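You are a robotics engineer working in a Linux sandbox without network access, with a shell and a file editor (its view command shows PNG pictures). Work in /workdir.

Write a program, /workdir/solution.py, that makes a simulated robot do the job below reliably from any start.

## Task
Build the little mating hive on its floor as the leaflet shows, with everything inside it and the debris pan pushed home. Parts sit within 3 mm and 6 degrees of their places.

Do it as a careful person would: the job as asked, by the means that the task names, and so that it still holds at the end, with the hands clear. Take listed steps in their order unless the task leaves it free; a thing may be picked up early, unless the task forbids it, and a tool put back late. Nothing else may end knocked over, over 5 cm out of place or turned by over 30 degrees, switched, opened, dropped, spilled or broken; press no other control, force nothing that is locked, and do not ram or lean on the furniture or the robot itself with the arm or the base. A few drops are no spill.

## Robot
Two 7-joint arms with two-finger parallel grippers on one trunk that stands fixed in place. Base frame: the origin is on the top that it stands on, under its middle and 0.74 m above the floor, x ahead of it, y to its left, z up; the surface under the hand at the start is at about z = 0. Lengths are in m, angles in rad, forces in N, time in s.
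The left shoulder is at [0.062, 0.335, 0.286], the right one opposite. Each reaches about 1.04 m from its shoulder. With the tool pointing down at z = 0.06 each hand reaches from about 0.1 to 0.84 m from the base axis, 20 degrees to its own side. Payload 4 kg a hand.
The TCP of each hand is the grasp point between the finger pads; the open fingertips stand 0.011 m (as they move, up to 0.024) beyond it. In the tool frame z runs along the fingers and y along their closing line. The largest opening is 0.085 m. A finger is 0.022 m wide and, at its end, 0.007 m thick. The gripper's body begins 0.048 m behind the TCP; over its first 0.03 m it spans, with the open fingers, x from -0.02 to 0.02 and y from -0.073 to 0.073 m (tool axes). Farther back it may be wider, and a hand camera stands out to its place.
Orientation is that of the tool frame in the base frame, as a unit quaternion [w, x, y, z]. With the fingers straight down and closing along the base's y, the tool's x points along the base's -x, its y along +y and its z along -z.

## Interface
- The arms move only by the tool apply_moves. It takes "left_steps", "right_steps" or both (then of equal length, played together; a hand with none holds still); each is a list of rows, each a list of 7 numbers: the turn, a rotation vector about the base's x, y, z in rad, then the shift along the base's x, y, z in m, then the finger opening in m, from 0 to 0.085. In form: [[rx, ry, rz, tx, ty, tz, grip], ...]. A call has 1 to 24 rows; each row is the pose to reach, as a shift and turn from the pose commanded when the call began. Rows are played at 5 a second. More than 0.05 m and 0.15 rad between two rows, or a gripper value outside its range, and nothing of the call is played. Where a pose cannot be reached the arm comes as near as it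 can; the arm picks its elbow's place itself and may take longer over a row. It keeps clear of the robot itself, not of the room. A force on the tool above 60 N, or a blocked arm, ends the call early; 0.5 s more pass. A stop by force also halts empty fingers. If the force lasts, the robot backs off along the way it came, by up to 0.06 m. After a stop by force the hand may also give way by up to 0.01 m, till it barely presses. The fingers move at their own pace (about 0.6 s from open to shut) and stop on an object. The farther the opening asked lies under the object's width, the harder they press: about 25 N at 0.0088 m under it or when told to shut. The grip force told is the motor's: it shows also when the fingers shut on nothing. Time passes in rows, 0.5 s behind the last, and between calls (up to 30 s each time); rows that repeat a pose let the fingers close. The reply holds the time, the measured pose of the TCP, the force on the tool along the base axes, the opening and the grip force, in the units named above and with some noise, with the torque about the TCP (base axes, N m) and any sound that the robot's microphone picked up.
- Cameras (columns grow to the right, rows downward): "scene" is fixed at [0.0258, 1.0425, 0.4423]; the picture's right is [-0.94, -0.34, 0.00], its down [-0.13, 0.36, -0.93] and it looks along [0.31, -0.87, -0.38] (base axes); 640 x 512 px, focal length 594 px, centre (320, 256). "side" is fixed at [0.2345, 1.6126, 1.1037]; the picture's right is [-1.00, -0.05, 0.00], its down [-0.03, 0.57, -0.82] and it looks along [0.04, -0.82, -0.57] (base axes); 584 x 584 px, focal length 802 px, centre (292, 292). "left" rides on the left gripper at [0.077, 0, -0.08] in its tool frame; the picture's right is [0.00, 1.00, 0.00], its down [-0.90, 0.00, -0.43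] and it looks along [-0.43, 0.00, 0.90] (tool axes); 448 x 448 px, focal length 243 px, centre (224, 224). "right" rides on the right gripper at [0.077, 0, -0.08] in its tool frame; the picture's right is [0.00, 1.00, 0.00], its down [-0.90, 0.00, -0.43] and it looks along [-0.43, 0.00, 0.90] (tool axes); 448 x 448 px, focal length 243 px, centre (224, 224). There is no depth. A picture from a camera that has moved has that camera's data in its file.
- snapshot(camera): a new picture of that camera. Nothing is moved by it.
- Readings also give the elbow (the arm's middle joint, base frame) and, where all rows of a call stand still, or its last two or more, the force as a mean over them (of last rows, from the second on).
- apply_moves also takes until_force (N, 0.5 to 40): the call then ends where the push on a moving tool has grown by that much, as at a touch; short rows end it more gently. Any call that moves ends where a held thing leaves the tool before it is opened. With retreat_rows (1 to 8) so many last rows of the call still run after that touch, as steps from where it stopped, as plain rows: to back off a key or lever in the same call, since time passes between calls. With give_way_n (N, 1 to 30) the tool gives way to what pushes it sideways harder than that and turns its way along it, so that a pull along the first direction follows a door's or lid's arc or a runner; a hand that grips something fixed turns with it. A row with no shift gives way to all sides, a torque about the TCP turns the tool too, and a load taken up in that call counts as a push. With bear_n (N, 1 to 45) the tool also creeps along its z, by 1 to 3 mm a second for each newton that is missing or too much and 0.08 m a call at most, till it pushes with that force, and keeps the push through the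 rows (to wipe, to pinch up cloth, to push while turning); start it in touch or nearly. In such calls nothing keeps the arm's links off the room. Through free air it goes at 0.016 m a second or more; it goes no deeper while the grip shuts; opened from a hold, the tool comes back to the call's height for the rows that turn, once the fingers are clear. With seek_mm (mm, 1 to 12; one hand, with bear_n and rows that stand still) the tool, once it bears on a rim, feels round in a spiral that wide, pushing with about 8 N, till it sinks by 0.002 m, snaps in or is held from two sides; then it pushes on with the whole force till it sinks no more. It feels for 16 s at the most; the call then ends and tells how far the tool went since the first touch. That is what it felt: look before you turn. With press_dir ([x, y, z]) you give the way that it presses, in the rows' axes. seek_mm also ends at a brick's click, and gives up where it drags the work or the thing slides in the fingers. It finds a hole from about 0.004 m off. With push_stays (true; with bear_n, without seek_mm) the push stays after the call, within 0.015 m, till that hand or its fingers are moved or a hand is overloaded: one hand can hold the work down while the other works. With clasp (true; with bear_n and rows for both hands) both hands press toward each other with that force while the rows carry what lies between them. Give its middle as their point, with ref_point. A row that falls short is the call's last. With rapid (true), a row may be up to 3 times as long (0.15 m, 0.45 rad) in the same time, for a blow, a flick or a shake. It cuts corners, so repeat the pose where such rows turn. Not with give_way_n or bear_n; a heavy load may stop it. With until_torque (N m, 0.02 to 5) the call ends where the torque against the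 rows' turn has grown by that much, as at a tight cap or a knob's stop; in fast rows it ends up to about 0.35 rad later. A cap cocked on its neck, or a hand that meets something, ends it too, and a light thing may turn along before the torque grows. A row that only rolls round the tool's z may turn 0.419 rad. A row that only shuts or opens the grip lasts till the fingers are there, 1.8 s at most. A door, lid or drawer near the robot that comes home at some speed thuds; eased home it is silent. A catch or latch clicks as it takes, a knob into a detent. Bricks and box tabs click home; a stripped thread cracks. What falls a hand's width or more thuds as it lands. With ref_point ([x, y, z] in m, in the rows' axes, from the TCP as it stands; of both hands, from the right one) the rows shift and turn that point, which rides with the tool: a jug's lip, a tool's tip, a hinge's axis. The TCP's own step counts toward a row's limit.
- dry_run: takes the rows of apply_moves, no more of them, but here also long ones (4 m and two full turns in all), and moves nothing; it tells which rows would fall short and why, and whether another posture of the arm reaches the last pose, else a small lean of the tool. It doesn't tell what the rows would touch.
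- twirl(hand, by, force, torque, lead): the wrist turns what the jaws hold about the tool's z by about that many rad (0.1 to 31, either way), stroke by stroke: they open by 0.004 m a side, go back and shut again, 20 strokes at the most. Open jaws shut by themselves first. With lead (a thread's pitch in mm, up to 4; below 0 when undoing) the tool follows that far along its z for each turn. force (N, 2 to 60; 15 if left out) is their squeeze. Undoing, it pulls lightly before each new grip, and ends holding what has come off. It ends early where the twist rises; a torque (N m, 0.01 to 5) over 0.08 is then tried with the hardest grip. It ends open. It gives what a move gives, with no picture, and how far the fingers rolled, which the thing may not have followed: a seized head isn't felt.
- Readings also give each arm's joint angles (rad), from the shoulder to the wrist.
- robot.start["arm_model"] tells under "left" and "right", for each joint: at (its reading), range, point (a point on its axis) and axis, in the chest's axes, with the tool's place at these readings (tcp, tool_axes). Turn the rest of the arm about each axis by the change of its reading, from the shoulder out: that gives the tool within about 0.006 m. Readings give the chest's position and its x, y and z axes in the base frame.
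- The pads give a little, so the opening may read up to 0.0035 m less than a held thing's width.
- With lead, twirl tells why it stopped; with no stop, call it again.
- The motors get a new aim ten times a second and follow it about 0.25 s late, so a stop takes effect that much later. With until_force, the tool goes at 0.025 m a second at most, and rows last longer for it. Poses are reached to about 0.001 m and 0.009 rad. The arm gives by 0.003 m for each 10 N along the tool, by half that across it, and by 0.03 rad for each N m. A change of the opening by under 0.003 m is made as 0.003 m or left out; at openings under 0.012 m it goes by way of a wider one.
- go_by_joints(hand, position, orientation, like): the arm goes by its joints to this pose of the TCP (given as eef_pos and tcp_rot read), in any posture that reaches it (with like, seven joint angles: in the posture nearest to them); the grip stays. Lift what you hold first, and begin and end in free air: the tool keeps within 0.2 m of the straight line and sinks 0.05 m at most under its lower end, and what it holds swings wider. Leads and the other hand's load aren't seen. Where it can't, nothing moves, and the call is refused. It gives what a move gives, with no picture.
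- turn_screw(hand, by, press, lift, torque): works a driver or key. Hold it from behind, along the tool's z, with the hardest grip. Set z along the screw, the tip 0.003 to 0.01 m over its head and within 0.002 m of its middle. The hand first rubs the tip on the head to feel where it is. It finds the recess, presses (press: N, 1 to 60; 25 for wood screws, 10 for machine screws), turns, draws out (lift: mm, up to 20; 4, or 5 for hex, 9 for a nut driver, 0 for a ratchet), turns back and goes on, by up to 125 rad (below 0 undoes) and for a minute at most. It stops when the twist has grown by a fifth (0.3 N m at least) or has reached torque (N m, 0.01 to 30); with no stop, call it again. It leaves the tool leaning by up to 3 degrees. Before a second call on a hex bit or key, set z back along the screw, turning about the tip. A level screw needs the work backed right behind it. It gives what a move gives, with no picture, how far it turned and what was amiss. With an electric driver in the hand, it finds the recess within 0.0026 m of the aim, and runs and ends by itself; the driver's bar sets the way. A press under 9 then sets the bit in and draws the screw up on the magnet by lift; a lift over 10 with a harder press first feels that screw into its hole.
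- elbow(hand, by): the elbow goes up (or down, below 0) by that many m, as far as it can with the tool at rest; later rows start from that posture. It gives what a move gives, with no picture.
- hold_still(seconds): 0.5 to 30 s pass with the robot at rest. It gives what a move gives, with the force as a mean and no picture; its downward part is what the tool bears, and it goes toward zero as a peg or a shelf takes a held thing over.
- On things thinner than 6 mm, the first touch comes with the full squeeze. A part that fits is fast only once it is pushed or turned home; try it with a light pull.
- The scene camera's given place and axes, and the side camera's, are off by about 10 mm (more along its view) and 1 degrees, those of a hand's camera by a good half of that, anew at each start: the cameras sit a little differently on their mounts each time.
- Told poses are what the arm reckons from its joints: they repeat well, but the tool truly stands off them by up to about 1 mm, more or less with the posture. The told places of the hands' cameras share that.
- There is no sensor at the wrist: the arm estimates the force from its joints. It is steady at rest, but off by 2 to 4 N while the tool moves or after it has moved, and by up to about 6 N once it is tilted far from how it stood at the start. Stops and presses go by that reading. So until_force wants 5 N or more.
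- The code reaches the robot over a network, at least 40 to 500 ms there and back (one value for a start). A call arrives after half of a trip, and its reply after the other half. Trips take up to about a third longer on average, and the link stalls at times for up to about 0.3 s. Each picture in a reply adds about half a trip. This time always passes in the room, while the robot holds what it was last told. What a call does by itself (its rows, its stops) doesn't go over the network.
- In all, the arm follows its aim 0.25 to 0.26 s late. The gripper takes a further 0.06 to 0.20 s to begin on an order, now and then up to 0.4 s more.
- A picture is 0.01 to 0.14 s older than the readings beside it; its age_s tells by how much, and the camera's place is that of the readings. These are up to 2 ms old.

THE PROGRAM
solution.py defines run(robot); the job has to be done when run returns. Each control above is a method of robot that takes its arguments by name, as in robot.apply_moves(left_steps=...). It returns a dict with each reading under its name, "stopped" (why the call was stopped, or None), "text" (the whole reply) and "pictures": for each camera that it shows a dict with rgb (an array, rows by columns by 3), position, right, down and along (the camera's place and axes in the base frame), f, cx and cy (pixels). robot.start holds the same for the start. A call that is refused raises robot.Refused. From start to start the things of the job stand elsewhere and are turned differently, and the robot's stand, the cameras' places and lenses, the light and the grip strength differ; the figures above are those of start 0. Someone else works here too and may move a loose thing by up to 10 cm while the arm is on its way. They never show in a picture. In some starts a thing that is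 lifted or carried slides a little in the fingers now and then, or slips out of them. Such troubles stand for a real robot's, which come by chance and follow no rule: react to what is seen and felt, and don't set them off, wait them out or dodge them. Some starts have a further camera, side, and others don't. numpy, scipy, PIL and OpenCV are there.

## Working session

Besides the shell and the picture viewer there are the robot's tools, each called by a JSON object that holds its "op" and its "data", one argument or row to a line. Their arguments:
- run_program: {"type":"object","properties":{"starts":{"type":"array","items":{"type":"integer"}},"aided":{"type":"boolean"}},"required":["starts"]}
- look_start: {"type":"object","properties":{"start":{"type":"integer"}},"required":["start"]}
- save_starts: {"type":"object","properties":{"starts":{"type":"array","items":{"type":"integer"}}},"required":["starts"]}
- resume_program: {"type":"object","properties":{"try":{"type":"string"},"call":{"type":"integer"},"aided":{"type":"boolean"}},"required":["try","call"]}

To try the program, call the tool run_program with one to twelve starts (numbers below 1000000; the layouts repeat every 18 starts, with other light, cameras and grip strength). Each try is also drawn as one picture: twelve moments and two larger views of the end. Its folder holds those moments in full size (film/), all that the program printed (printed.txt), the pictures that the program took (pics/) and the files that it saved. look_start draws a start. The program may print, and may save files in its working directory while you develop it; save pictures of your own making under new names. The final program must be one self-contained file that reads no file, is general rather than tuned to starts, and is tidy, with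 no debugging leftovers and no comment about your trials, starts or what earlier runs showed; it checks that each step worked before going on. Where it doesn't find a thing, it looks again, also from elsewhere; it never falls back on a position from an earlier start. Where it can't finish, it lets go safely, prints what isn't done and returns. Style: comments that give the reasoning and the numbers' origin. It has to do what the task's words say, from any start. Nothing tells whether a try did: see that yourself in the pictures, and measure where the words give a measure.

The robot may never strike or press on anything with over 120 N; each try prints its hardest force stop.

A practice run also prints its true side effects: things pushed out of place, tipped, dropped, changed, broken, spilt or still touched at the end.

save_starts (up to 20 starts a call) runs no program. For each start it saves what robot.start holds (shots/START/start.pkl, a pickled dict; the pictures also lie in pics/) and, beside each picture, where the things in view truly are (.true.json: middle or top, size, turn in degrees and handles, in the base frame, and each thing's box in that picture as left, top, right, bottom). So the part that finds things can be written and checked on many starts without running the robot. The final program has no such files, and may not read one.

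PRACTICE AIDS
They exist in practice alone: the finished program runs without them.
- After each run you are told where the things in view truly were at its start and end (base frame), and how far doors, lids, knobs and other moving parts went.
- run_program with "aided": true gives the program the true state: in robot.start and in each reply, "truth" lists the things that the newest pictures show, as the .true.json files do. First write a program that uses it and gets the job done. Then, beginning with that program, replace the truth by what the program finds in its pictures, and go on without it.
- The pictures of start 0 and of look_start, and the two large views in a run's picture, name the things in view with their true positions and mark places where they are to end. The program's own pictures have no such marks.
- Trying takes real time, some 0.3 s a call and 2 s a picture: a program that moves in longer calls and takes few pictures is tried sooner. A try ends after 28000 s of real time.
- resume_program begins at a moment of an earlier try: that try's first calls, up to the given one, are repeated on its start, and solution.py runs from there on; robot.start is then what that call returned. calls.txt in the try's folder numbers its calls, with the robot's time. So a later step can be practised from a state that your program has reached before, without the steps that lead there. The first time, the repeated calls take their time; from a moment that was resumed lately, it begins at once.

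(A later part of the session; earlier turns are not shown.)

```bash
cd /workdir && ls && wc -l src/*.py dev/*.py && cat src/a_geometry.py src/b_arm.py
```

```text
__pycache__
dev
pics
runs
shots
solution.py
src
start0
    86 src/a_geometry.py
   115 src/b_arm.py
   248 src/c_shapes.py
   365 src/d_vision.py
   135 src/e_world.py
   189 src/f_planning.py
   195 src/g_robot.py
   190 src/h_transfer.py
   418 src/i_job.py
    44 dev/base.py
    50 dev/exp.py
    49 dev/hook.py
    22 dev/kin.py
    30 dev/layouts.py
   170 dev/meas.py
    47 dev/models.py
   124 dev/off.py
    20 dev/pics.py
    13 dev/sheet.py
    23 dev/tail.py
  2533 total
import collections
import functools
import itertools
import math

import cv2
import numpy as np
from scipy import ndimage
from scipy.sparse.csgraph import dijkstra
from scipy.spatial.transform import Rotation

# ----------------------------------------------------------------------------
# Poses.  A pose is a 4 x 4 matrix; lengths are in metres, angles in radians.
# ----------------------------------------------------------------------------
MM = 0.001
EX, EY, EZ = np.eye(3)
HANDS = ("left", "right")


def unit(v):
    v = np.asarray(v, float)
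    return v / np.linalg.norm(v, axis=-1, keepdims=True)


def turn(vector):
    """The rotation matrix of a rotation vector."""
    return cv2.Rodrigues(np.asarray(vector, float))[0]


def turn_of(rotation):
    """The rotation vector of a rotation matrix."""
    return Rotation.from_matrix(rotation[:3, :3]).as_rotvec()


def pose(place=(0, 0, 0), rotation=None):
    out = np.eye(4)
    out[:3, 3] = place
    if rotation is not None:
        out[:3, :3] = rotation
    return out


def flat(x, y, yaw=0.0, z=0.0):
    """The pose of an upright thing."""
    return pose((x, y, z), turn(EZ * yaw))


def inverse(T):
    return pose(-T[:3, :3].T @ T[:3, 3], T[:3, :3].T)


def carry(T, points):
    """The points of a thing that stands at T."""
    return points @ T[:3, :3].T + T[:3, 3]


def shifted(T, by):
    """T moved along the outer axes."""
    return pose(T[:3, 3] + by, T[:3, :3])


def nudge(step):
    """The small motion [turn, shift] as a pose."""
    return pose(step[3:], turn(step[:3]))


def yaw_of(T):
    return math.atan2(T[1, 0], T[0, 0])


def wrap(angle):
    return (angle + np.pi) % (2 * np.pi) - np.pi


def apart(A, B):
    """The distance and the angle between two poses."""
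    cosine = (np.trace(A[:3, :3].T @ B[:3, :3]) - 1) / 2
    return np.linalg.norm(A[:3, 3] - B[:3, 3]), math.acos(min(1.0, max(-1.0, cosine)))


def between(A, B, share):
    """The pose that lies this share of the straight way from A to B."""
    way = turn_of(B[:3, :3] @ A[:3, :3].T)
    return pose(A[:3, 3] + share * (B[:3, 3] - A[:3, 3]), turn(share * way) @ A[:3, :3])


# ----------------------------------------------------------------------------
# The arms.  All functions work on stacks of postures at once.
# ----------------------------------------------------------------------------
def spins(axis, angles):
    """Rotation matrices about one axis, by Rodrigues' formula."""
    K = np.cross(np.eye(3), axis)
    angles = np.asarray(angles, float)[..., None, None]
    return np.eye(3) + np.sin(angles) * K + (1 - np.cos(angles)) * (K @ K)


def euler_zyz(R, flipped):
    """The angles of Rz Ry Rz = R: the set with the small first turn, or the other."""
    angles = np.stack([np.arctan2(R[:, 1, 2], R[:, 0, 2]), np.arccos(np.clip(R[:, 2, 2], -1, 1)),
                       np.arctan2(R[:, 2, 1], -R[:, 2, 0])], 1)
    other = wrap(angles * [1, -1, 1] + [np.pi, 0, np.pi])
    return np.where(flipped(angles)[:, None], other, angles)


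class Arm:
    """The kinematics of one arm, from the model that the robot tells."""

    def __init__(self, start, hand):
        model = start["arm_model"][hand]
        chest = pose(start["chest position"], np.array(start["chest axes"]).T)
        points = carry(chest, np.array(model["point"]))
        axes = unit(np.array(model["axis"]) @ chest[:3, :3].T)
        tool = chest @ pose(model["tcp"], Rotation.from_matrix(np.array(model["tool_axes"]).T).as_matrix())
        # Turn every joint back to zero, where the arm stands straight up.
        for j in reversed(range(7)):
            R = turn(-model["at"][j] * axes[j])
            back = pose(points[j] - R @ points[j], R)
            points[j + 1:], axes[j + 1:], tool = carry(back, points[j + 1:]), axes[j + 1:] @ R.T, back @ tool
        self.points, self.axes, self.straight = points, axes, tool
        self.signs = np.sign(axes.sum(1))
        self.low, self.high = np.array(model["range"]).T
        self.shoulder = np.array([*points[0, :2], points[1, 2]])
        self.upper, self.fore, self.wrist = np.diff([*points[[1, 3, 5], 2], tool[2, 3]])
        # Column, upper arm, forearm and wrist, each with the link that carries it; the
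        # joints between them are thicker.  The flange lies 0.15 m behind the TCP.
        shoulder, elbow, wrist = (np.array([points[j - 1, 0], points[j - 1, 1] / 2 + points[j + 1, 1] / 2, points[j, 2]]) for j in (1, 3, 5))
        limbs = [(0, chain([*points[0, :2], 0.02], shoulder, 0.050)), (0, chain(shoulder, shoulder, 0.062)),
                 (1, chain(shoulder, elbow, 0.051)[1:-1]), (2, chain(elbow, elbow, 0.062)),
                 (3, chain(elbow, wrist, 0.047)[1:-1]), (4, chain(wrist, wrist, 0.052)),
                 (5, chain(wrist, carry(tool, -0.16 * EZ), 0.042)[1:])]
        self.limbs = np.vstack([balls for _, balls in limbs])
        self.carriers = np.concatenate([[link] * len(balls) for link, balls in limbs])

    def links(self, q):
        """The motions of the seven links from the straight arm, and the tool's pose."""
        q = np.atleast_2d(q)
        out = np.zeros((len(q), 8, 4, 4))
        out[..., 3, 3] = 1
        for j in range(7):
            out[:, j, :3, :3] = R = spins(self.axes[j], q[:, j])
            out[:, j, :3, 3] = self.points[j] - R @ self.points[j]
            if j:
                out[:, j] = out[:, j - 1] @ out[:, j]
        out[:, 7] = out[:, 6] @ self.straight
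        return out

    def tool(self, q):
        return self.links(q)[0, 7]

    def balls(self, q, gap, load=np.zeros((0, 4))):
        """For each posture the balls of the arm, then of the hand, then of its load."""
        links = self.links(q)
        hand = np.vstack([HAND_BALLS, finger_balls(gap), load])
        limbs = np.einsum("nbij,bj->nbi", links[:, self.carriers, :3], np.c_[self.limbs[:, :3], np.ones(len(self.limbs))])
        centres = np.concatenate([limbs, hand[:, :3] @ links[:, 7, :3, :3].swapaxes(1, 2) + links[:, 7, None, :3, 3]], 1)
        return np.dstack([centres, np.tile(np.r_[self.limbs[:, 3], hand[:, 3]], (len(links), 1))])

    def settle(self, q, goals, rounds=6):
        """The postures near q that reach the goals (damped Newton steps), and which do."""
        q = np.array(q, float)
        for step in range(rounds + 1):
            links = self.links(q)
            tools = links[:, 7]
            miss = np.c_[goals[:, :3, 3] - tools[:, :3, 3],
                         0.3 * Rotation.from_matrix(goals[:, :3, :3] @ tools[:, :3, :3].swapaxes(-1, -2)).as_rotvec()]
            size = np.linalg.norm(miss, axis=1)
            if step == rounds or size.max() < 1e-5:
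                return q, size < 2e-4
            axes = np.einsum("njab,jb->nja", links[:, :7, :3, :3], self.axes)
            points = np.einsum("njab,jb->nja", links[:, :7, :3, :3], self.points) + links[:, :7, :3, 3]
            J = np.concatenate([np.cross(axes, tools[:, None, :3, 3] - points), 0.3 * axes], 2)
            q += np.clip(J @ np.linalg.solve(J.swapaxes(-1, -2) @ J + 2e-5 * np.eye(6), miss[..., None]), -0.3, 0.3)[..., 0]

    def solve(self, goals, swivel, flip=False):
        """Postures for the goals with the elbow swung sideways from upright by swivel."""
        goals = np.asarray(goals).reshape(-1, 4, 4)
        swivel = np.broadcast_to(swivel, len(goals))[:, None]
        reach = goals[:, :3, 3] - self.wrist * goals[:, :3, 2] - self.shoulder
        span = np.linalg.norm(reach, axis=1, keepdims=True)
        cosine = (span ** 2 - self.upper ** 2 - self.fore ** 2) / (2 * self.upper * self.fore)
        bend = np.arccos(np.clip(cosine, -0.99, 0.9999))
        lift = np.arctan2(self.fore * np.sin(bend), self.upper + self.fore * np.cos(bend))
        along = reach / span
        side = unit(np.cross(EZ, along) + 1e-9)
        out = np.cos(swivel) * np.cross(along, side) + np.sin(swivel) * side
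        upper, hinge = np.cos(lift) * along + np.sin(lift) * out, np.cross(out, along)
        R = np.stack([np.cross(hinge, upper), hinge, upper], 2)
        shoulder = euler_zyz(R, lambda a: abs(a[:, 2]) > np.pi / 2)
        rest = (R @ spins(EY, bend[:, 0])).swapaxes(-1, -2) @ goals[:, :3, :3] @ self.straight[:3, :3].T
        wrist = euler_zyz(rest, lambda a: (abs(a[:, 0]) > np.pi / 2) != flip)
        q = np.c_[shoulder, bend, wrist] * self.signs
        good = (abs(cosine[:, 0]) < 1) & (self.slack(q) > -0.1)
        if good.any():
            q[good], good[good] = self.settle(q[good], goals[good])
        return q, good & (self.slack(q) > 0.02)

    def slack(self, q):
        """How far the nearest joint is from its stop."""
        return np.minimum(q - self.low, self.high - q).min(-1)
```

```bash
cd /workdir && cat src/c_shapes.py src/d_vision.py
```

```text
# ----------------------------------------------------------------------------
# Shapes.  Every thing is a few coloured boxes and upright rods, written down
# in millimetres as measured in close pictures; the origin is under its middle.
# ----------------------------------------------------------------------------
WOOD, GREEN, BLUE, YELLOW, RED, ORANGE, CREAM, GREY, BROWN, PAPER, VENEER, PLAIN = range(12)


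def box(x, y, z, colour):
    """A box.  A single number for x or y means from minus to plus that much."""
    spans = [(-s, s) if np.isscalar(s) else sorted(s) for s in (x, y, z)]
    return [[*np.transpose(spans).ravel(), colour, 0]]


def rod(x, y, radius, z, colour):
    return [[x - radius, y - radius, z[0], x + radius, y + radius, z[1], colour, 1]]


def mirrored(solids, *axes):
    """The solids with their mirror images along each of the axes."""
    for axis in axes:
        images = np.array(solids, float)
        images[:, [axis, axis + 3]] = -images[:, [axis + 3, axis]]
        solids = solids + images.tolist()
    return solids


def ring(x, y, radius, z):
    """The outline of a hole."""
    return [(x + radius * math.cos(a), y + radius * math.sin(a), z) for a in np.linspace(0, 2 * np.pi, 17)]


def steps(length, spacing):
    """Evenly spread shares of a length, at most this far apart."""
    count = max(1, math.ceil(length / spacing))
    return (np.arange(count) + 0.5) / count


class Shape:
    """Solids, with points on their edges (to fit) and on their skin (to recognise)."""

    def __init__(self, solids, marks=(), spacing=2.5 * MM):
        solids = np.array(solids, float)
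        self.low, self.high = solids[:, :3] * MM, solids[:, 3:6] * MM
        self.colours, self.round = solids[:, 6].astype(int), solids[:, 7] > 0
        self.middles, self.halves = (self.low + self.high) / 2, (self.high - self.low) / 2
        self.least, self.most = self.low.min(0), self.high.max(0)
        self.middle, self.half = (self.least + self.most) / 2, (self.most - self.least) / 2
        self.radius, self.spacing = np.linalg.norm(self.half), spacing
        edges = [self.rims(i, spacing) if self.round[i] else self.ridges(i, spacing) for i in range(len(solids))]
        for line in marks:
            for a, b in itertools.pairwise(np.array(line) * MM):
                edges.append([[*(a + s * (b - a)), *unit(b - a)] for s in steps(np.linalg.norm(b - a), spacing)])
        self.edges = np.vstack([np.reshape(rows, (-1, 6)) for rows in edges])
        skin = np.vstack([self.faces(i, self.radius / 16) for i in range(len(solids))])
        self.skin = skin[self.distance(skin[:, :3] + 0.1 * MM * skin[:, 3:6]) > 0]

    def balls(self):
        """Eighty small balls spread over the shape, corners first, to stand for it when it is carried."""
        points = np.vstack([self.edges[:, :3], self.skin[:, :3]])
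        away, chosen = np.linalg.norm(points - self.middle, axis=1), []
        for _ in range(80):
            chosen.append(points[away.argmax()])
            to_newest = np.linalg.norm(points - chosen[-1], axis=1)
            away = np.minimum(away, to_newest) if chosen[1:] else to_newest
        return np.c_[chosen, np.full(80, away.max() / 4)]

    def ridges(self, i, spacing):
        """Point and direction along a box's edges, but not where they lie flush with a neighbour."""
        found = [np.zeros((0, 6))]
        for axis in np.flatnonzero(self.halves[i] > 1.6 * MM):
            along, across, upward = np.roll(np.eye(3), -axis, 0)
            sides = [a * across + b * upward for a, b in itertools.product((-1, 1), repeat=2)]
            shares = 2 * steps(2 * self.halves[i, axis], spacing)[:, None] - 1
            for side in sides:
                points = self.middles[i] + self.halves[i] * (side + shares * along)
                filled = sum(self.distance(points + 0.1 * MM * probe) == 0 for probe in sides)
                found.append(np.c_[points, np.tile(along, (len(points), 1))][filled % 2 == 1])
        return np.vstack(found)

    def rims(self, i, spacing):
        radius = self.halves[i, 0]
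        around = 2 * np.pi * steps(2 * np.pi * radius, spacing / 2)
        return [[*(self.middles[i, :2] + radius * np.array([c, s])), z, -s, c, 0]
                for z in (self.low[i, 2], self.high[i, 2]) for c, s in zip(np.cos(around), np.sin(around))]

    def faces(self, i, spacing):
        """Point, normal and colour on the faces of a solid."""
        found = []
        for axis, sign in itertools.product(range(3), (-1, 1)):
            shares = [[sign] if k == axis else 2 * steps(2 * self.halves[i, k], spacing) - 1 for k in range(3)]
            points = np.array(list(itertools.product(*shares)))
            normals = np.tile(sign * np.eye(3)[axis], (len(points), 1))
            if self.round[i]:
                # Squeeze the square onto the circle.
                points[:, :2] *= np.sqrt(1 - points[:, 1::-1] ** 2 / 2)
                normals = normals if axis == 2 else points * [1, 1, 0]
            if np.prod(np.delete(self.halves[i], axis)) > spacing ** 2 / 8:
                found.append(np.c_[self.middles[i] + self.halves[i] * points, normals, np.full(len(points), self.colours[i])])
        return np.vstack(found + [np.zeros((0, 7))])

    def outlines(self, eye):
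        """The edges, with the lines where the rods turn away from this eye."""
        found = [self.edges]
        for middle, half in zip(self.middles[self.round], self.halves[self.round]):
            away = np.linalg.norm((eye - middle)[:2])
            if away > 1.5 * half[0]:
                angles = math.atan2(*(eye - middle)[1::-1]) + np.array([-1, 1]) * math.acos(half[0] / away)
                found.append([[*(middle + half * [math.cos(a), math.sin(a), 2 * s - 1]), 0, 0, 1]
                              for a in angles for s in steps(2 * half[2], 1.5 * MM)])
        return np.vstack(found)

    def distance(self, points):
        """How far the points lie outside; zero within."""
        corner = self.halves[:, 0] * self.round
        x, y, z = (np.maximum(abs(points[:, k, None] - self.middles[:, k]) - self.halves[:, k] + (k < 2) * corner, 0)
                   for k in range(3))
        return np.sqrt((np.maximum(np.sqrt(x * x + y * y) - corner, 0) ** 2 + z * z).min(1))

    def hits(self, eye, rays):
        """At what multiple of each ray from the eye the shape begins (inf for a miss)."""
        out = np.full(len(rays), np.inf)
        pace = 1 / np.where(abs(rays) < 1e-9, 1e-9, rays)
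        ends = (self.least - eye) * pace, (self.most - eye) * pace
        near = np.flatnonzero(np.minimum(*ends).max(1).clip(0) < np.maximum(*ends).min(1))
        # The solids are taken a hair smaller, so that none hides its own edges.
        ends = [[(limit[:, k] - eye[k]) * pace[near, k, None] for limit in (self.low + 1e-4, self.high - 1e-4)] for k in range(3)]
        enter = np.maximum.reduce([np.minimum(*pair) for pair in ends])
        leave = np.minimum.reduce([np.maximum(*pair) for pair in ends])
        for i in np.flatnonzero(self.round):
            offset, level = (eye - self.middles[i])[:2], rays[near, :2]
            a, b = (level ** 2).sum(1) + 1e-12, level @ offset
            root = np.sqrt(np.maximum(b * b - a * (offset @ offset - (self.halves[i, 0] - 2e-4) ** 2), 0))
            enter[:, i], leave[:, i] = np.maximum(enter[:, i], (-b - root) / a), np.minimum(leave[:, i], (root - b) / a)
        out[near] = np.where((enter < leave) & (leave > 0), enter, np.inf).min(1)
        return out


def tray(x, y, height, wall, colour):
    return (box(x, y, (0, wall), colour) + mirrored(box((x - wall, x), y, (wall, height), colour), 0)
            + mirrored(box(x - wall, (y - wall, y), (wall, height), colour), 1))


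# The floor: x runs from the entrance to the feeder end, the pan's slot opens toward -y.
DECK, EAVES = 26, 126
POST = (box((89, 107), (49, 67), (DECK, EAVES), WOOD)
        + box((82, 89), (49, 53.4), (DECK, EAVES), WOOD) + box((82, 89), (62.6, 67), (DECK, EAVES), WOOD)
        + box((89, 93.4), (42, 49), (DECK, EAVES), WOOD) + box((102.6, 107), (42, 49), (DECK, EAVES), WOOD))
FLOOR = Shape(
    box(107, 67, (0, 2), WOOD) + mirrored(box((71, 107), 67, (2, 18), WOOD), 0) + box(71, (53, 67), (2, 18), WOOD)
    + box(107, 67, (18, DECK), WOOD) + mirrored(POST, 0, 1)
    + rod(98, 58, 3, (EAVES, 134), PLAIN) + rod(-98, -58, 3, (EAVES, 134), PLAIN)
    + box((-140, -107), 41.5, (18, DECK), WOOD) + box((-78, 22), 40, (DECK, DECK + 0.3), GREY)
    + box((31, 35), 40, (DECK, 30), WOOD) + box((82, 86), 35, (DECK, 30), WOOD)
    + mirrored(box((40, 76), (46, 50), (DECK, 30), WOOD), 1)
    + box((-122, -118), 32, (DECK, 30), WOOD) + mirrored(box((-118, -104), (27.5, 32), (DECK, 30), WOOD), 1))
PAN = Shape(tray(69.5, 54.5, 11, 1, GREY) + box(12, (-82, -54.5), (0, 3), GREY) + rod(0, -73, 8, (3, 28), RED))
FEEDER = Shape(tray(22.5, 45, 80, 2.5, ORANGE))
CANDY = Shape(box(16, 36, (0, 34), CREAM))
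END_WALL = Shape(box(48.5, 4, (0, 100), BLUE))
ENTRANCE_WALL = Shape(box(48.5, 4, (12, 100), YELLOW) + mirrored(box((18, 48.5), 4, (0, 12), YELLOW), 0))
TEETH = (-88.5, -76.2), (-56, -43.3), (-23, -10.2), (10, 19.7), (28.1, 88.5)
SIDE_WALL = Shape(sum((box(tooth, 4, (90, 100), GREEN) for tooth in TEETH), box(88.5, 4, (0, 90), GREEN)))
EXCLUDER = Shape(box(3, 62, (90, 98), GREY) + box(2, 47, (0, 90), PLAIN))
BLOCK = Shape(box(6, 25, (0, 24), RED))
FRAME = Shape(box(9, 62, (77, 85), WOOD) + mirrored(box(6, (40, 46), (0, 77), WOOD), 1)
              + box(6, 40, (0, 5.5), WOOD) + box(1, 40, (5.5, 77), PLAIN))
CROWN = Shape(box(107, 67, (0, 6), WOOD) + box(7, 50, (6, 22), WOOD) + mirrored(box((75, 89), 50, (6, 22), WOOD), 0),
              [ring(-49.6, 0, 7, 6), ring(98, 58, 4, 6), ring(-98, -58, 4, 6)])
CELL = Shape(rod(0, 0, 10.8, (31, 43), RED) + rod(0, 0, 6, (21, 31), RED) + rod(0, 0, 4.5, (5, 21), PLAIN) + rod(0, 0, 2, (0, 5), PLAIN))
ROOF = Shape(box(114.5, 74.5, (0, 35), GREEN) + box(114.5, 74.5, (35, 37), GREY) + box(30, 7, (37, 57), BROWN))

# What is on the table besides the parts: two racks with pegs, and a stand for the cell.
WALL_RACK = Shape(sum((mirrored(box((22, 38), (y + 5.3, y + 11), (8, 30), BROWN), 0, 1) for y in (-66, -22, 22, 66)),
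                      box(94, 85, (0, 8), BROWN)))
FRAME_RACK = Shape(sum((mirrored(box((x + 7, x + 13), (22, 38), (8, 30), BROWN), 0, 1) for x in (-69, -23, 23, 69)),
                       box(88, 60, (0, 8), BROWN)))
CELL_STAND = Shape(rod(0, 0, 19.5, (0, 4), BROWN) + rod(0, 0, 13.3, (4, 35), BROWN), [ring(0, 0, 6, 35)])
# The leaflet is a sheet that leans back by 30 degrees from its lower edge.
LEAFLET = Shape(box((0, 298), 207.5, (-1, 0), PAPER), spacing=8 * MM)
# From its lower edge: the table top, and the leaflet's stand and the two walls behind it.
TABLE = Shape(box((-686, 214), (-700, 680), (-1, 0), VENEER), spacing=8 * MM)
ROOM = Shape(box((80, 190), 130, (0, 120), PLAIN) + box((214, 400), 900, (0, 1500), PLAIN)
             + box((-900, 400), (-900, -700), (0, 1500), PLAIN), spacing=1.0)
LEAN = pose((0, 0, 8 * MM), turn(-EY * math.radians(59.7)))


class Thing:
    """A shape at a pose, on the table or carried along by another thing or a hand."""

    def __init__(self, name, shape, at, on=None):
        self.name, self.shape, self.at, self.on = name, shape, at, on

    @property
    def T(self):
        return self.at if self.on is None else self.on.T @ self.at

    @T.setter
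    def T(self, value):
        self.at = value if self.on is None else inverse(self.on.T) @ value

    def fix_to(self, carrier):
        """From now on the thing goes with the carrier (None: stays where it is)."""
        here, self.on = self.T, carrier
        self.T = here

    def middle(self):
        return carry(self.T, self.shape.middle)

    def pivot(self):
        """The frame in which its small motions are reckoned: in a hand the tool's, else at its middle."""
        if self.on is None:
            return pose(self.middle())
        return pose(self.middle(), self.on.T[:3, :3]) if isinstance(self.on, Thing) else self.on.T


# ----------------------------------------------------------------------------
# The robot's body as balls (x, y, z, radius), measured in pictures of it.
# ----------------------------------------------------------------------------
def chain(start, end, radius):
    """Balls along a line, close enough to make a smooth rod."""
    count = math.ceil(math.dist(start, end) / (0.8 * radius)) + 1
    return np.c_[np.linspace(start, end, count), np.full(count, radius)]


def fingertip(gap):
    """How far the tips stand beyond the TCP: the fingers swing on links of 57 mm."""
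    return math.sqrt((57 * MM) ** 2 - (gap / 2 - 5 * MM) ** 2) - 32 * MM


def finger_balls(gap):
    """Both fingers, in the tool frame: tip, pad, knuckle and the links behind."""
    y, z = gap / 2 / MM, fingertip(gap) / MM
    finger = [(x, y + 3.5, z - 3.5, 3.5) for x in (-8, -2.7, 2.7, 8)]
    finger += [(x, y + 6.3, z - back, 6.3) for x in (-5.5, 5.5) for back in (12, 21, 30)]
    finger += [(x, y + 7, z - 53, 7) for x in (-13, 13)]
    finger += [(0, y + 15, z - 44, 14), (0, y / 2 + 36, z / 2 - 58, 15), (0, 47 + y / 8, -62 - 0.66 * y, 16)]
    return np.vstack([finger, np.array(finger) * [1, -1, 1, 1]]) * MM


# The palm and the gripper's body, the camera on its bracket, and the box opposite.
HAND_BALLS = MM * np.vstack([
    chain((0, -22, -70), (0, 22, -70), 21), [(0, 0, -108, 41), (0, 0, -135, 41), (-44, 0, -95, 20), (-44, 0, -112, 20)],
    [(81, 0, -100, 22), (55, 0, -115, 18)], chain((52, -30, -157), (52, 30, -157), 22)])
# The camera pole stands between the arms and leans back.
POLE_BALLS = MM * np.vstack([chain((0, 0, 10), (0, 0, 55), 52), chain((-30, 0, 75), (-110, 0, 75), 38),
                             chain((-80, 0, 90), (-380, 0, 900), 28)])

# ----------------------------------------------------------------------------
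# Pictures.  Only the hands' cameras are used: they come close, and their
# poses are known from the joints.
# ----------------------------------------------------------------------------
# The camera in the tool frame, as the robot's description gives it.
MOUNT = pose((0.0767, 0, -0.0803), turn(EY * -0.4445) @ turn(EZ * np.pi / 2))
# Within one picture the told camera pose is good to about 2 mrad and 0.6 mm; the
# mount as a whole may be off by 10 mrad and 6 mm.
VIEW_SCATTER = np.repeat([0.002, 0.6 * MM], 3)
MOUNT_SCATTER = np.repeat([0.010, 6 * MM], 3)


# A shade is (log red/green, log blue/green, log green) less the table's, which takes
# out each camera's cast and exposure.  A colour runs from its lit to its shaded look.
SHADES = {WOOD: [(-0.05, -0.14, 0.65), (0.15, -0.55, -0.6)], GREEN: [(-0.42, 0.06, 0.5), (-0.42, -0.22, -1.0)],
          BLUE: [(-0.41, 0.45, 0.45), (-0.48, 0.32, -1.3)], YELLOW: [(-0.07, -0.38, 0.75), (0.10, -0.85, -0.9)],
          RED: [(0.38, 0.21, 0.1), (1.20, 0.05, -1.4)], ORANGE: [(0.28, -0.25, 0.3), (0.75, -1.10, -1.4)],
< truncated lines 267-367 >
            share = (offset @ line / (line @ line)).clip(0, 1)
            # Strong colours scatter more, as their weakest channel is nearly dark.
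            slack = 1 + (2 * share + 1) * (colour in (RED, ORANGE))
            self.maps[colour] = 1 / (1 + (((offset - share[..., None] * line) ** 2).sum(2) / (3 * slack ** 2)) ** 3)
        return self.maps[colour]

    def depths(self, scene):
        """How far off the robot or a known thing is in each pixel."""
        height, width = self.robot.shape
        grid = (np.mgrid[1.5:width:4, 1.5:height:4].T - self.centre) / self.f
        rays = np.c_[grid.reshape(-1, 2), np.ones(grid.size // 2)]
        nearest = np.full(len(rays), 9.0)
        for thing in scene:
            local = inverse(thing.T) @ self.T
            nearest = np.minimum(nearest, thing.shape.hits(local[:3, 3], rays @ local[:3, :3].T))
        nearest = cv2.erode(nearest.reshape(grid.shape[:2]).astype(np.float32), np.ones((3, 3)))
        return np.minimum(self.robot, cv2.resize(nearest, (width, height), interpolation=cv2.INTER_NEAREST))

    def edges_of(self, thing, scene):
        """The points and directions of the thing's edges that show, in its own frame."""
        to_camera = inverse(self.T) @ thing.T
        edges = thing.shape.outlines(inverse(to_camera)[:3, 3])
        # Points closer together than two pixels tell nothing new.
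        pixel = np.linalg.norm(carry(to_camera, thing.shape.middle)) / self.f
        edges = edges[::max(1, int(2 * pixel / thing.shape.spacing))]
        return edges[self.visible(carry(to_camera, edges[:, :3]), scene)]

    def normals(self, points, directions):
        """Across the pictured edge at each point (camera axes), and whether it has a length there."""
        along = directions[..., :2] - points[..., :2] * directions[..., 2:] / np.maximum(points[..., 2:], 1e-3)
        length = np.sqrt(along[..., 0] ** 2 + along[..., 1] ** 2) + 1e-9
        return along[..., ::-1] * [-1, 1] / length[..., None], length > 0.25

    def nearest_edges(self, pixels, normals, reach):
        """How far along each normal the picture has an edge, and how distinct it is (0 to 1)."""
        offsets = np.arange(-reach - 0.5, reach + 0.6, 0.5)
        line = pixels[:, None] + normals[:, None] * offsets[:, None]
        x, y = (look_up(slope, line, True) for slope in self.slopes)
        a, b = normals[:, None, :1], normals[:, None, 1:]
        across, along = np.sqrt(((x * a + y * b) ** 2).mean(2)), np.sqrt(((y * a - x * b) ** 2).mean(2))
        strength = ((across - 1.5 * along) / look_up(self.faint, line).clip(1.5))[:, 1:-1].clip(0, 4)
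        peaks = (across[:, 1:-1] >= across[:, :-2]) & (across[:, 1:-1] > across[:, 2:]) & (strength > 0.7)
        rows = np.arange(len(pixels))
        best = (peaks * np.sqrt(strength) * np.exp(-1.4 * (offsets[1:-1] / reach) ** 2)).argmax(1)
        before, at, after = (across[rows, best + k] for k in range(3))
        exact = offsets[best + 1] + 0.25 * (before - after) / np.minimum(before - 2 * at + after, -1e-6)
        found = peaks[rows, best]
        return exact * found, strength[rows, best] / 4 * found


# ----------------------------------------------------------------------------
# Fitting poses to the edges in pictures.
# ----------------------------------------------------------------------------
def standing(shift, angle):
    """How far a thing that rests on something level may be off: about and along the base's axes."""
    return np.array([0.002, 0.002, angle, shift, shift, 0.3 * MM])


def fit(views, scene, free, reaches=(4, 3, 2, 1.5, 1.5), mounts=False, using=None):
    """Move things till their edges lie on those in the views (Gauss-Newton, robustly weighted).

    free maps each thing to how far it may be off, as turns and shifts at its pivot.  What rides on a free thing goes with it and helps to
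    find it.  Each view's pose may give a little, and with mounts each camera's too.
    Returns the remaining uncertainty (a covariance) of each thing.
    """
    cameras = list({id(view.camera): view.camera for view in views}.values()) if mounts else []
    unknowns = [*free, *views, *cameras]
    place = {id(unknown): 6 * i + np.arange(6) for i, unknown in enumerate(unknowns)}
    prior = np.concatenate([*free.values(), *[VIEW_SCATTER] * len(views), *[MOUNT_SCATTER] * len(cameras)]) ** -2.0
    state = np.concatenate([np.zeros(6 * len(free)), *[v.slip for v in views], *[c.error for c in cameras]])
    movers = {thing: [m for m in (thing, thing.on) if m in free] for thing in scene}
    pairs = [(view, thing) for view in views for thing in using or scene if movers[thing]]
    for step, reach in enumerate(reaches):
        if step % 3 == 0:
            showing = [view.edges_of(thing, scene) for view, thing in pairs]
        pivots = {m: m.pivot() for m in free}
        H, g = np.diag(prior), -prior * state
        for (view, thing), edges in zip(pairs, showing):
            if len(edges) < 4:
                continue
            from_base = inverse(view.T)
            points = carry(from_base @ thing.T, edges[:, :3])
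            normals, usable = view.normals(points, edges[:, 3:] @ (from_base @ thing.T)[:3, :3].T)
            offsets, weights = view.nearest_edges(view.pixels(points), normals, reach)
            # Neighbouring points err alike, so each counts as if it were good to a pixel only.
            weights = weights * usable / (1 + (offsets / (0.3 * reach)) ** 2)
            pull = np.c_[normals, -(normals * points[:, :2]).sum(1) / points[:, 2]] * view.f / points[:, 2:]
            blocks = {id(u): -np.c_[np.cross(points, pull), pull] for u in (view, view.camera) if id(u) in place}
            for mover in movers[thing]:
                pivot = from_base @ pivots[mover]
                blocks[id(mover)] = np.c_[np.cross(points - pivot[:3, 3], pull) @ pivot[:3, :3], pull @ pivot[:3, :3]]
            J, index = np.hstack(list(blocks.values())), np.concatenate([place[key] for key in blocks])
            H[np.ix_(index, index)] += (J.T * weights) @ J
            g[index] += (J.T * weights) @ offsets
        change = np.linalg.solve(H, g)
        state += change
        # What rides is moved first, while its carrier still stands where the pivots were taken.
        for mover in sorted(free, key=lambda m: m.on not in free):
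            mover.T = pivots[mover] @ nudge(change[place[id(mover)]]) @ inverse(pivots[mover]) @ mover.T
        for view in views:
            view.slip = state[place[id(view)]].copy()
        for camera in cameras:
            camera.error = state[place[id(camera)]].copy()
    spread = np.linalg.inv(H)
    return {m: spread[np.ix_(place[id(m)], place[id(m)])] for m in free}


def family(thing, scene):
    """The thing and what rides on it."""
    return [thing] + [other for other in scene if other.on is thing]


def support(views, scene, things):
    """How well the views bear out these things: the shares of their edges and of their
    colours that are there, and how many pixels of edge were in sight."""
    edge = colour = edge_count = colour_count = length = 0
    for view, thing in itertools.product(views, things):
        to_camera = inverse(view.T) @ thing.T
        # Near views show more, and count for more.
        weight = 1 / (carry(to_camera, thing.shape.middle) ** 2).sum()
        edges = view.edges_of(thing, scene)
        if len(edges):
            points = carry(to_camera, edges[:, :3])
            normals, usable = view.normals(points, edges[:, 3:] @ to_camera[:3, :3].T)
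            offsets, strength = view.nearest_edges(view.pixels(points), normals, 1.5)
            edge += weight * (usable * (strength > 0) * np.exp(-offsets ** 2 / 2)).sum()
            edge_count, length = edge_count + weight * usable.sum(), length + 2 * usable.sum()
        skin = thing.shape.skin[thing.shape.skin[:, 6] != PLAIN][::3]
        points = carry(to_camera, skin[:, :3])
        facing = -(unit(points) * (skin[:, 3:6] @ to_camera[:3, :3].T)).sum(1)
        shown = facing > 0.2
        shown[shown] = view.visible(points[shown], scene)
        for kind in np.unique(skin[shown, 6]):
            these = shown & (skin[:, 6] == kind)
            colour += weight * look_up(view.likeness(int(kind)), view.pixels(points[these])) @ facing[these]
        colour_count += weight * facing[shown].sum()
    return edge / max(edge_count, 1e-9), colour / max(colour_count, 1e-9), length


# ----------------------------------------------------------------------------
# Searching.  The pictures are laid onto level planes at the heights of a thing's
# upper faces, and its pattern of colours and edges is slid and turned over them.
# ----------------------------------------------------------------------------
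EDGE = -1


def pattern(things, cell):
    """Rows of x, y, height, colour (or EDGE), direction and weight, for the things seen from
    above.  Their faces and edges count for them, their colour just beyond counts against."""
    def uncovered(points, slack):
        eye = 50 * EZ
        return np.min([t.shape.hits(carry(inverse(t.T), eye), (points - eye) @ t.T[:3, :3]) for t in things], 0) > 1 + slack

    rows = []
    for thing in things:
        skin, edges = thing.shape.skin, thing.shape.edges
        skin = skin[(skin[:, 3:6] @ thing.T[2, :3] > 0.45) & (skin[:, 6] != PLAIN)]
        rows.append(np.c_[carry(thing.T, skin[:, :3]), skin[:, 6], np.zeros(len(skin))])
        along = edges[:, 3:] @ thing.T[:3, :3].T
        level = abs(along[:, 2]) < 0.3
        # Edges on the ground are hidden from half of all sides.
        edges = np.c_[carry(thing.T, edges[:, :3]), np.full(len(edges), EDGE), np.arctan2(along[:, 1], along[:, 0])][level]
        rows.append(edges[edges[:, 2] > thing.middle()[2] * (thing.shape.half[2] > 7 * MM and thing.shape is not FLOOR)- MM])
    rows = np.vstack(rows)
    rows = rows[uncovered(rows[:, :3], -1e-5)]
    # Heights within a cell of one another share a plane, and the six fullest planes are kept.
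    heights, groups, dice = [], [], np.random.default_rng(0)
    while len(rows) and len(heights) < 6:
        counts = (abs(rows[::7, None, 2] - rows[:, 2]) < 0.6 * cell).sum(1)
        on_plane = abs(rows[:, 2] - rows[::7, 2][counts.argmax()]) < 0.6 * cell
        heights.append(np.median(rows[on_plane, 2]))
        rows[on_plane, 2] = heights[-1]
        groups += [rows[on_plane & (rows[:, 3] == kind)] for kind in np.unique(rows[on_plane, 3])]
        rows = rows[abs(rows[:, 2] - heights[-1]) > max(0.6 * cell, np.ptp(rows[:, 2]) * (cell > 10 * MM) / 8)]
    faces, lines, beyond = [], [], []
    for group in groups:
        count = 2 + int(2 * math.sqrt(len(group)))
        (lines if group[0, 3] == EDGE else faces).append(dice.permutation(group)[:count])
        if group[0, 3] != EDGE:
            around = dice.uniform(0, 2 * np.pi, 600)
            outside = dice.choice(group, 600)
            outside[:, :2] += 3 * cell * np.c_[np.cos(around), np.sin(around)]
            clear = np.min([t.shape.distance(carry(inverse(t.T), outside[:, :3])) for t in things], 0) > 1.5 * cell
            beyond.append(outside[clear & uncovered(outside[:, :3], 1)][:count])
    return np.vstack([np.c_[rows, np.full(len(rows), weight / max(len(rows), 1))]
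                      for rows, weight in zip(map(np.vstack, (faces, lines, beyond)), (0.5, 1.0, -0.3))])


def plane_evidence(views, scene, grid, wanted):
    """For each wanted (height, colour or EDGE): what the views show over the grid at that height.

    An edge is a complex number of twice its direction, so that edges which agree add up.
    """
    sums = {key: [0, 0.1] for key in wanted}
    for view in views:
        depths, from_base = view.depths(scene), inverse(view.T)
        level = (grid @ from_base[:3, :2].T + from_base[:3, 3]).astype(np.float32)
        for height in {key[0] for key in wanted}:
            points = level + np.float32(height * from_base[:3, 2])
            pixels = view.pixels(points).astype(np.float32)
            shown = (points[..., 2] > 0.03) & (look_up(depths, pixels) > points[..., 2] + 0.003)
            weight = cv2.erode(np.float32(shown), None) / np.einsum("ijk,ijk->ij", points, points)
            for key in (key for key in wanted if key[0] == height and weight.any()):
                if key[1] == EDGE:
                    shades = look_up(view.shades, pixels)
                    x, y = cv2.Sobel(shades, -1, 0, 1), cv2.Sobel(shades, -1, 1, 0)
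                    xx, yy, xy = (np.einsum("ijk,ijk->ij", a, b) for a, b in ((x, x), (y, y), (x, y)))
                    # A step of 12 % (four times that, after Sobel) counts half.
                    value = (yy - xx - 2j * xy) / (xx + yy + 0.5 ** 2)
                else:
                    value = look_up(view.likeness(int(key[1])), pixels)
                sums[key] = sums[key][0] + weight * value, sums[key][1] + weight
    means = {key: total / weight + np.zeros(grid.shape[:2]) for key, (total, weight) in sums.items()}
    return {key: [cv2.GaussianBlur(np.float32(part), (0, 0), 0.7) for part in (mean.real, mean.imag)] for key, mean in means.items()}


def likely_places(views, scene, things, within, count):
    """The planar motions that bring the things to where the views show them best.

    within(points) tells which places on the table may be tried.
    """
    cell = np.clip(max(t.shape.radius for t in things) / 24, 2.5 * MM, 15 * MM)
    rows = pattern(things, cell)
    rim = int(np.linalg.norm(rows[:, :2], axis=1).max() / cell) + 2
    coarse = np.mgrid[-0.6:1.3:0.02, -1.2:1.2:0.02].reshape(2, -1).T
    coarse = coarse[within(coarse)]
    if len(coarse) == 0:
        return []
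    low, high = coarse.min(0) - 0.02 - rim * cell, coarse.max(0) + 0.02 + rim * cell
    grid = np.mgrid[low[0]:high[0]:cell, low[1]:high[1]:cell].transpose(1, 2, 0)
    planes = plane_evidence(views, scene, grid, {tuple(key) for key in rows[:, 2:4]})
    inner = grid[rim:-rim, rim:-rim]
    best, best_yaw = np.zeros((2, *inner.shape[:2]), np.float32)
    for yaw in 2 * np.pi * steps(2 * np.pi * rim, 2):
        total = np.zeros_like(best)
        cells = (rows[:, :2] @ turn(EZ * yaw)[:2, :2].T / cell).round().astype(int) + rim
        for (i, j), (height, kind, direction, weight) in zip(cells.tolist(), rows[:, 2:].tolist()):
            shares = (math.cos(2 * (direction + yaw)), math.sin(2 * (direction + yaw))) if kind == EDGE else (1,)
            for plane, share in zip(planes[height, kind], shares):
                cv2.scaleAdd(plane[i:i + len(best), j:j + best.shape[1]], weight * share, total, total)
        best_yaw[total > best] = yaw
        best = np.maximum(best, total)
    best *= within(inner.reshape(-1, 2)).reshape(best.shape)
    peaks = np.argwhere((best == ndimage.maximum_filter(best, 7)) & (best > 0.12))
    peaks = sorted(map(tuple, peaks), key=lambda p: -best[p])[:count]
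    return [flat(*inner[p], float(best_yaw[p])) for p in peaks if best[p] > 0.7 * best[peaks[0]]]
```

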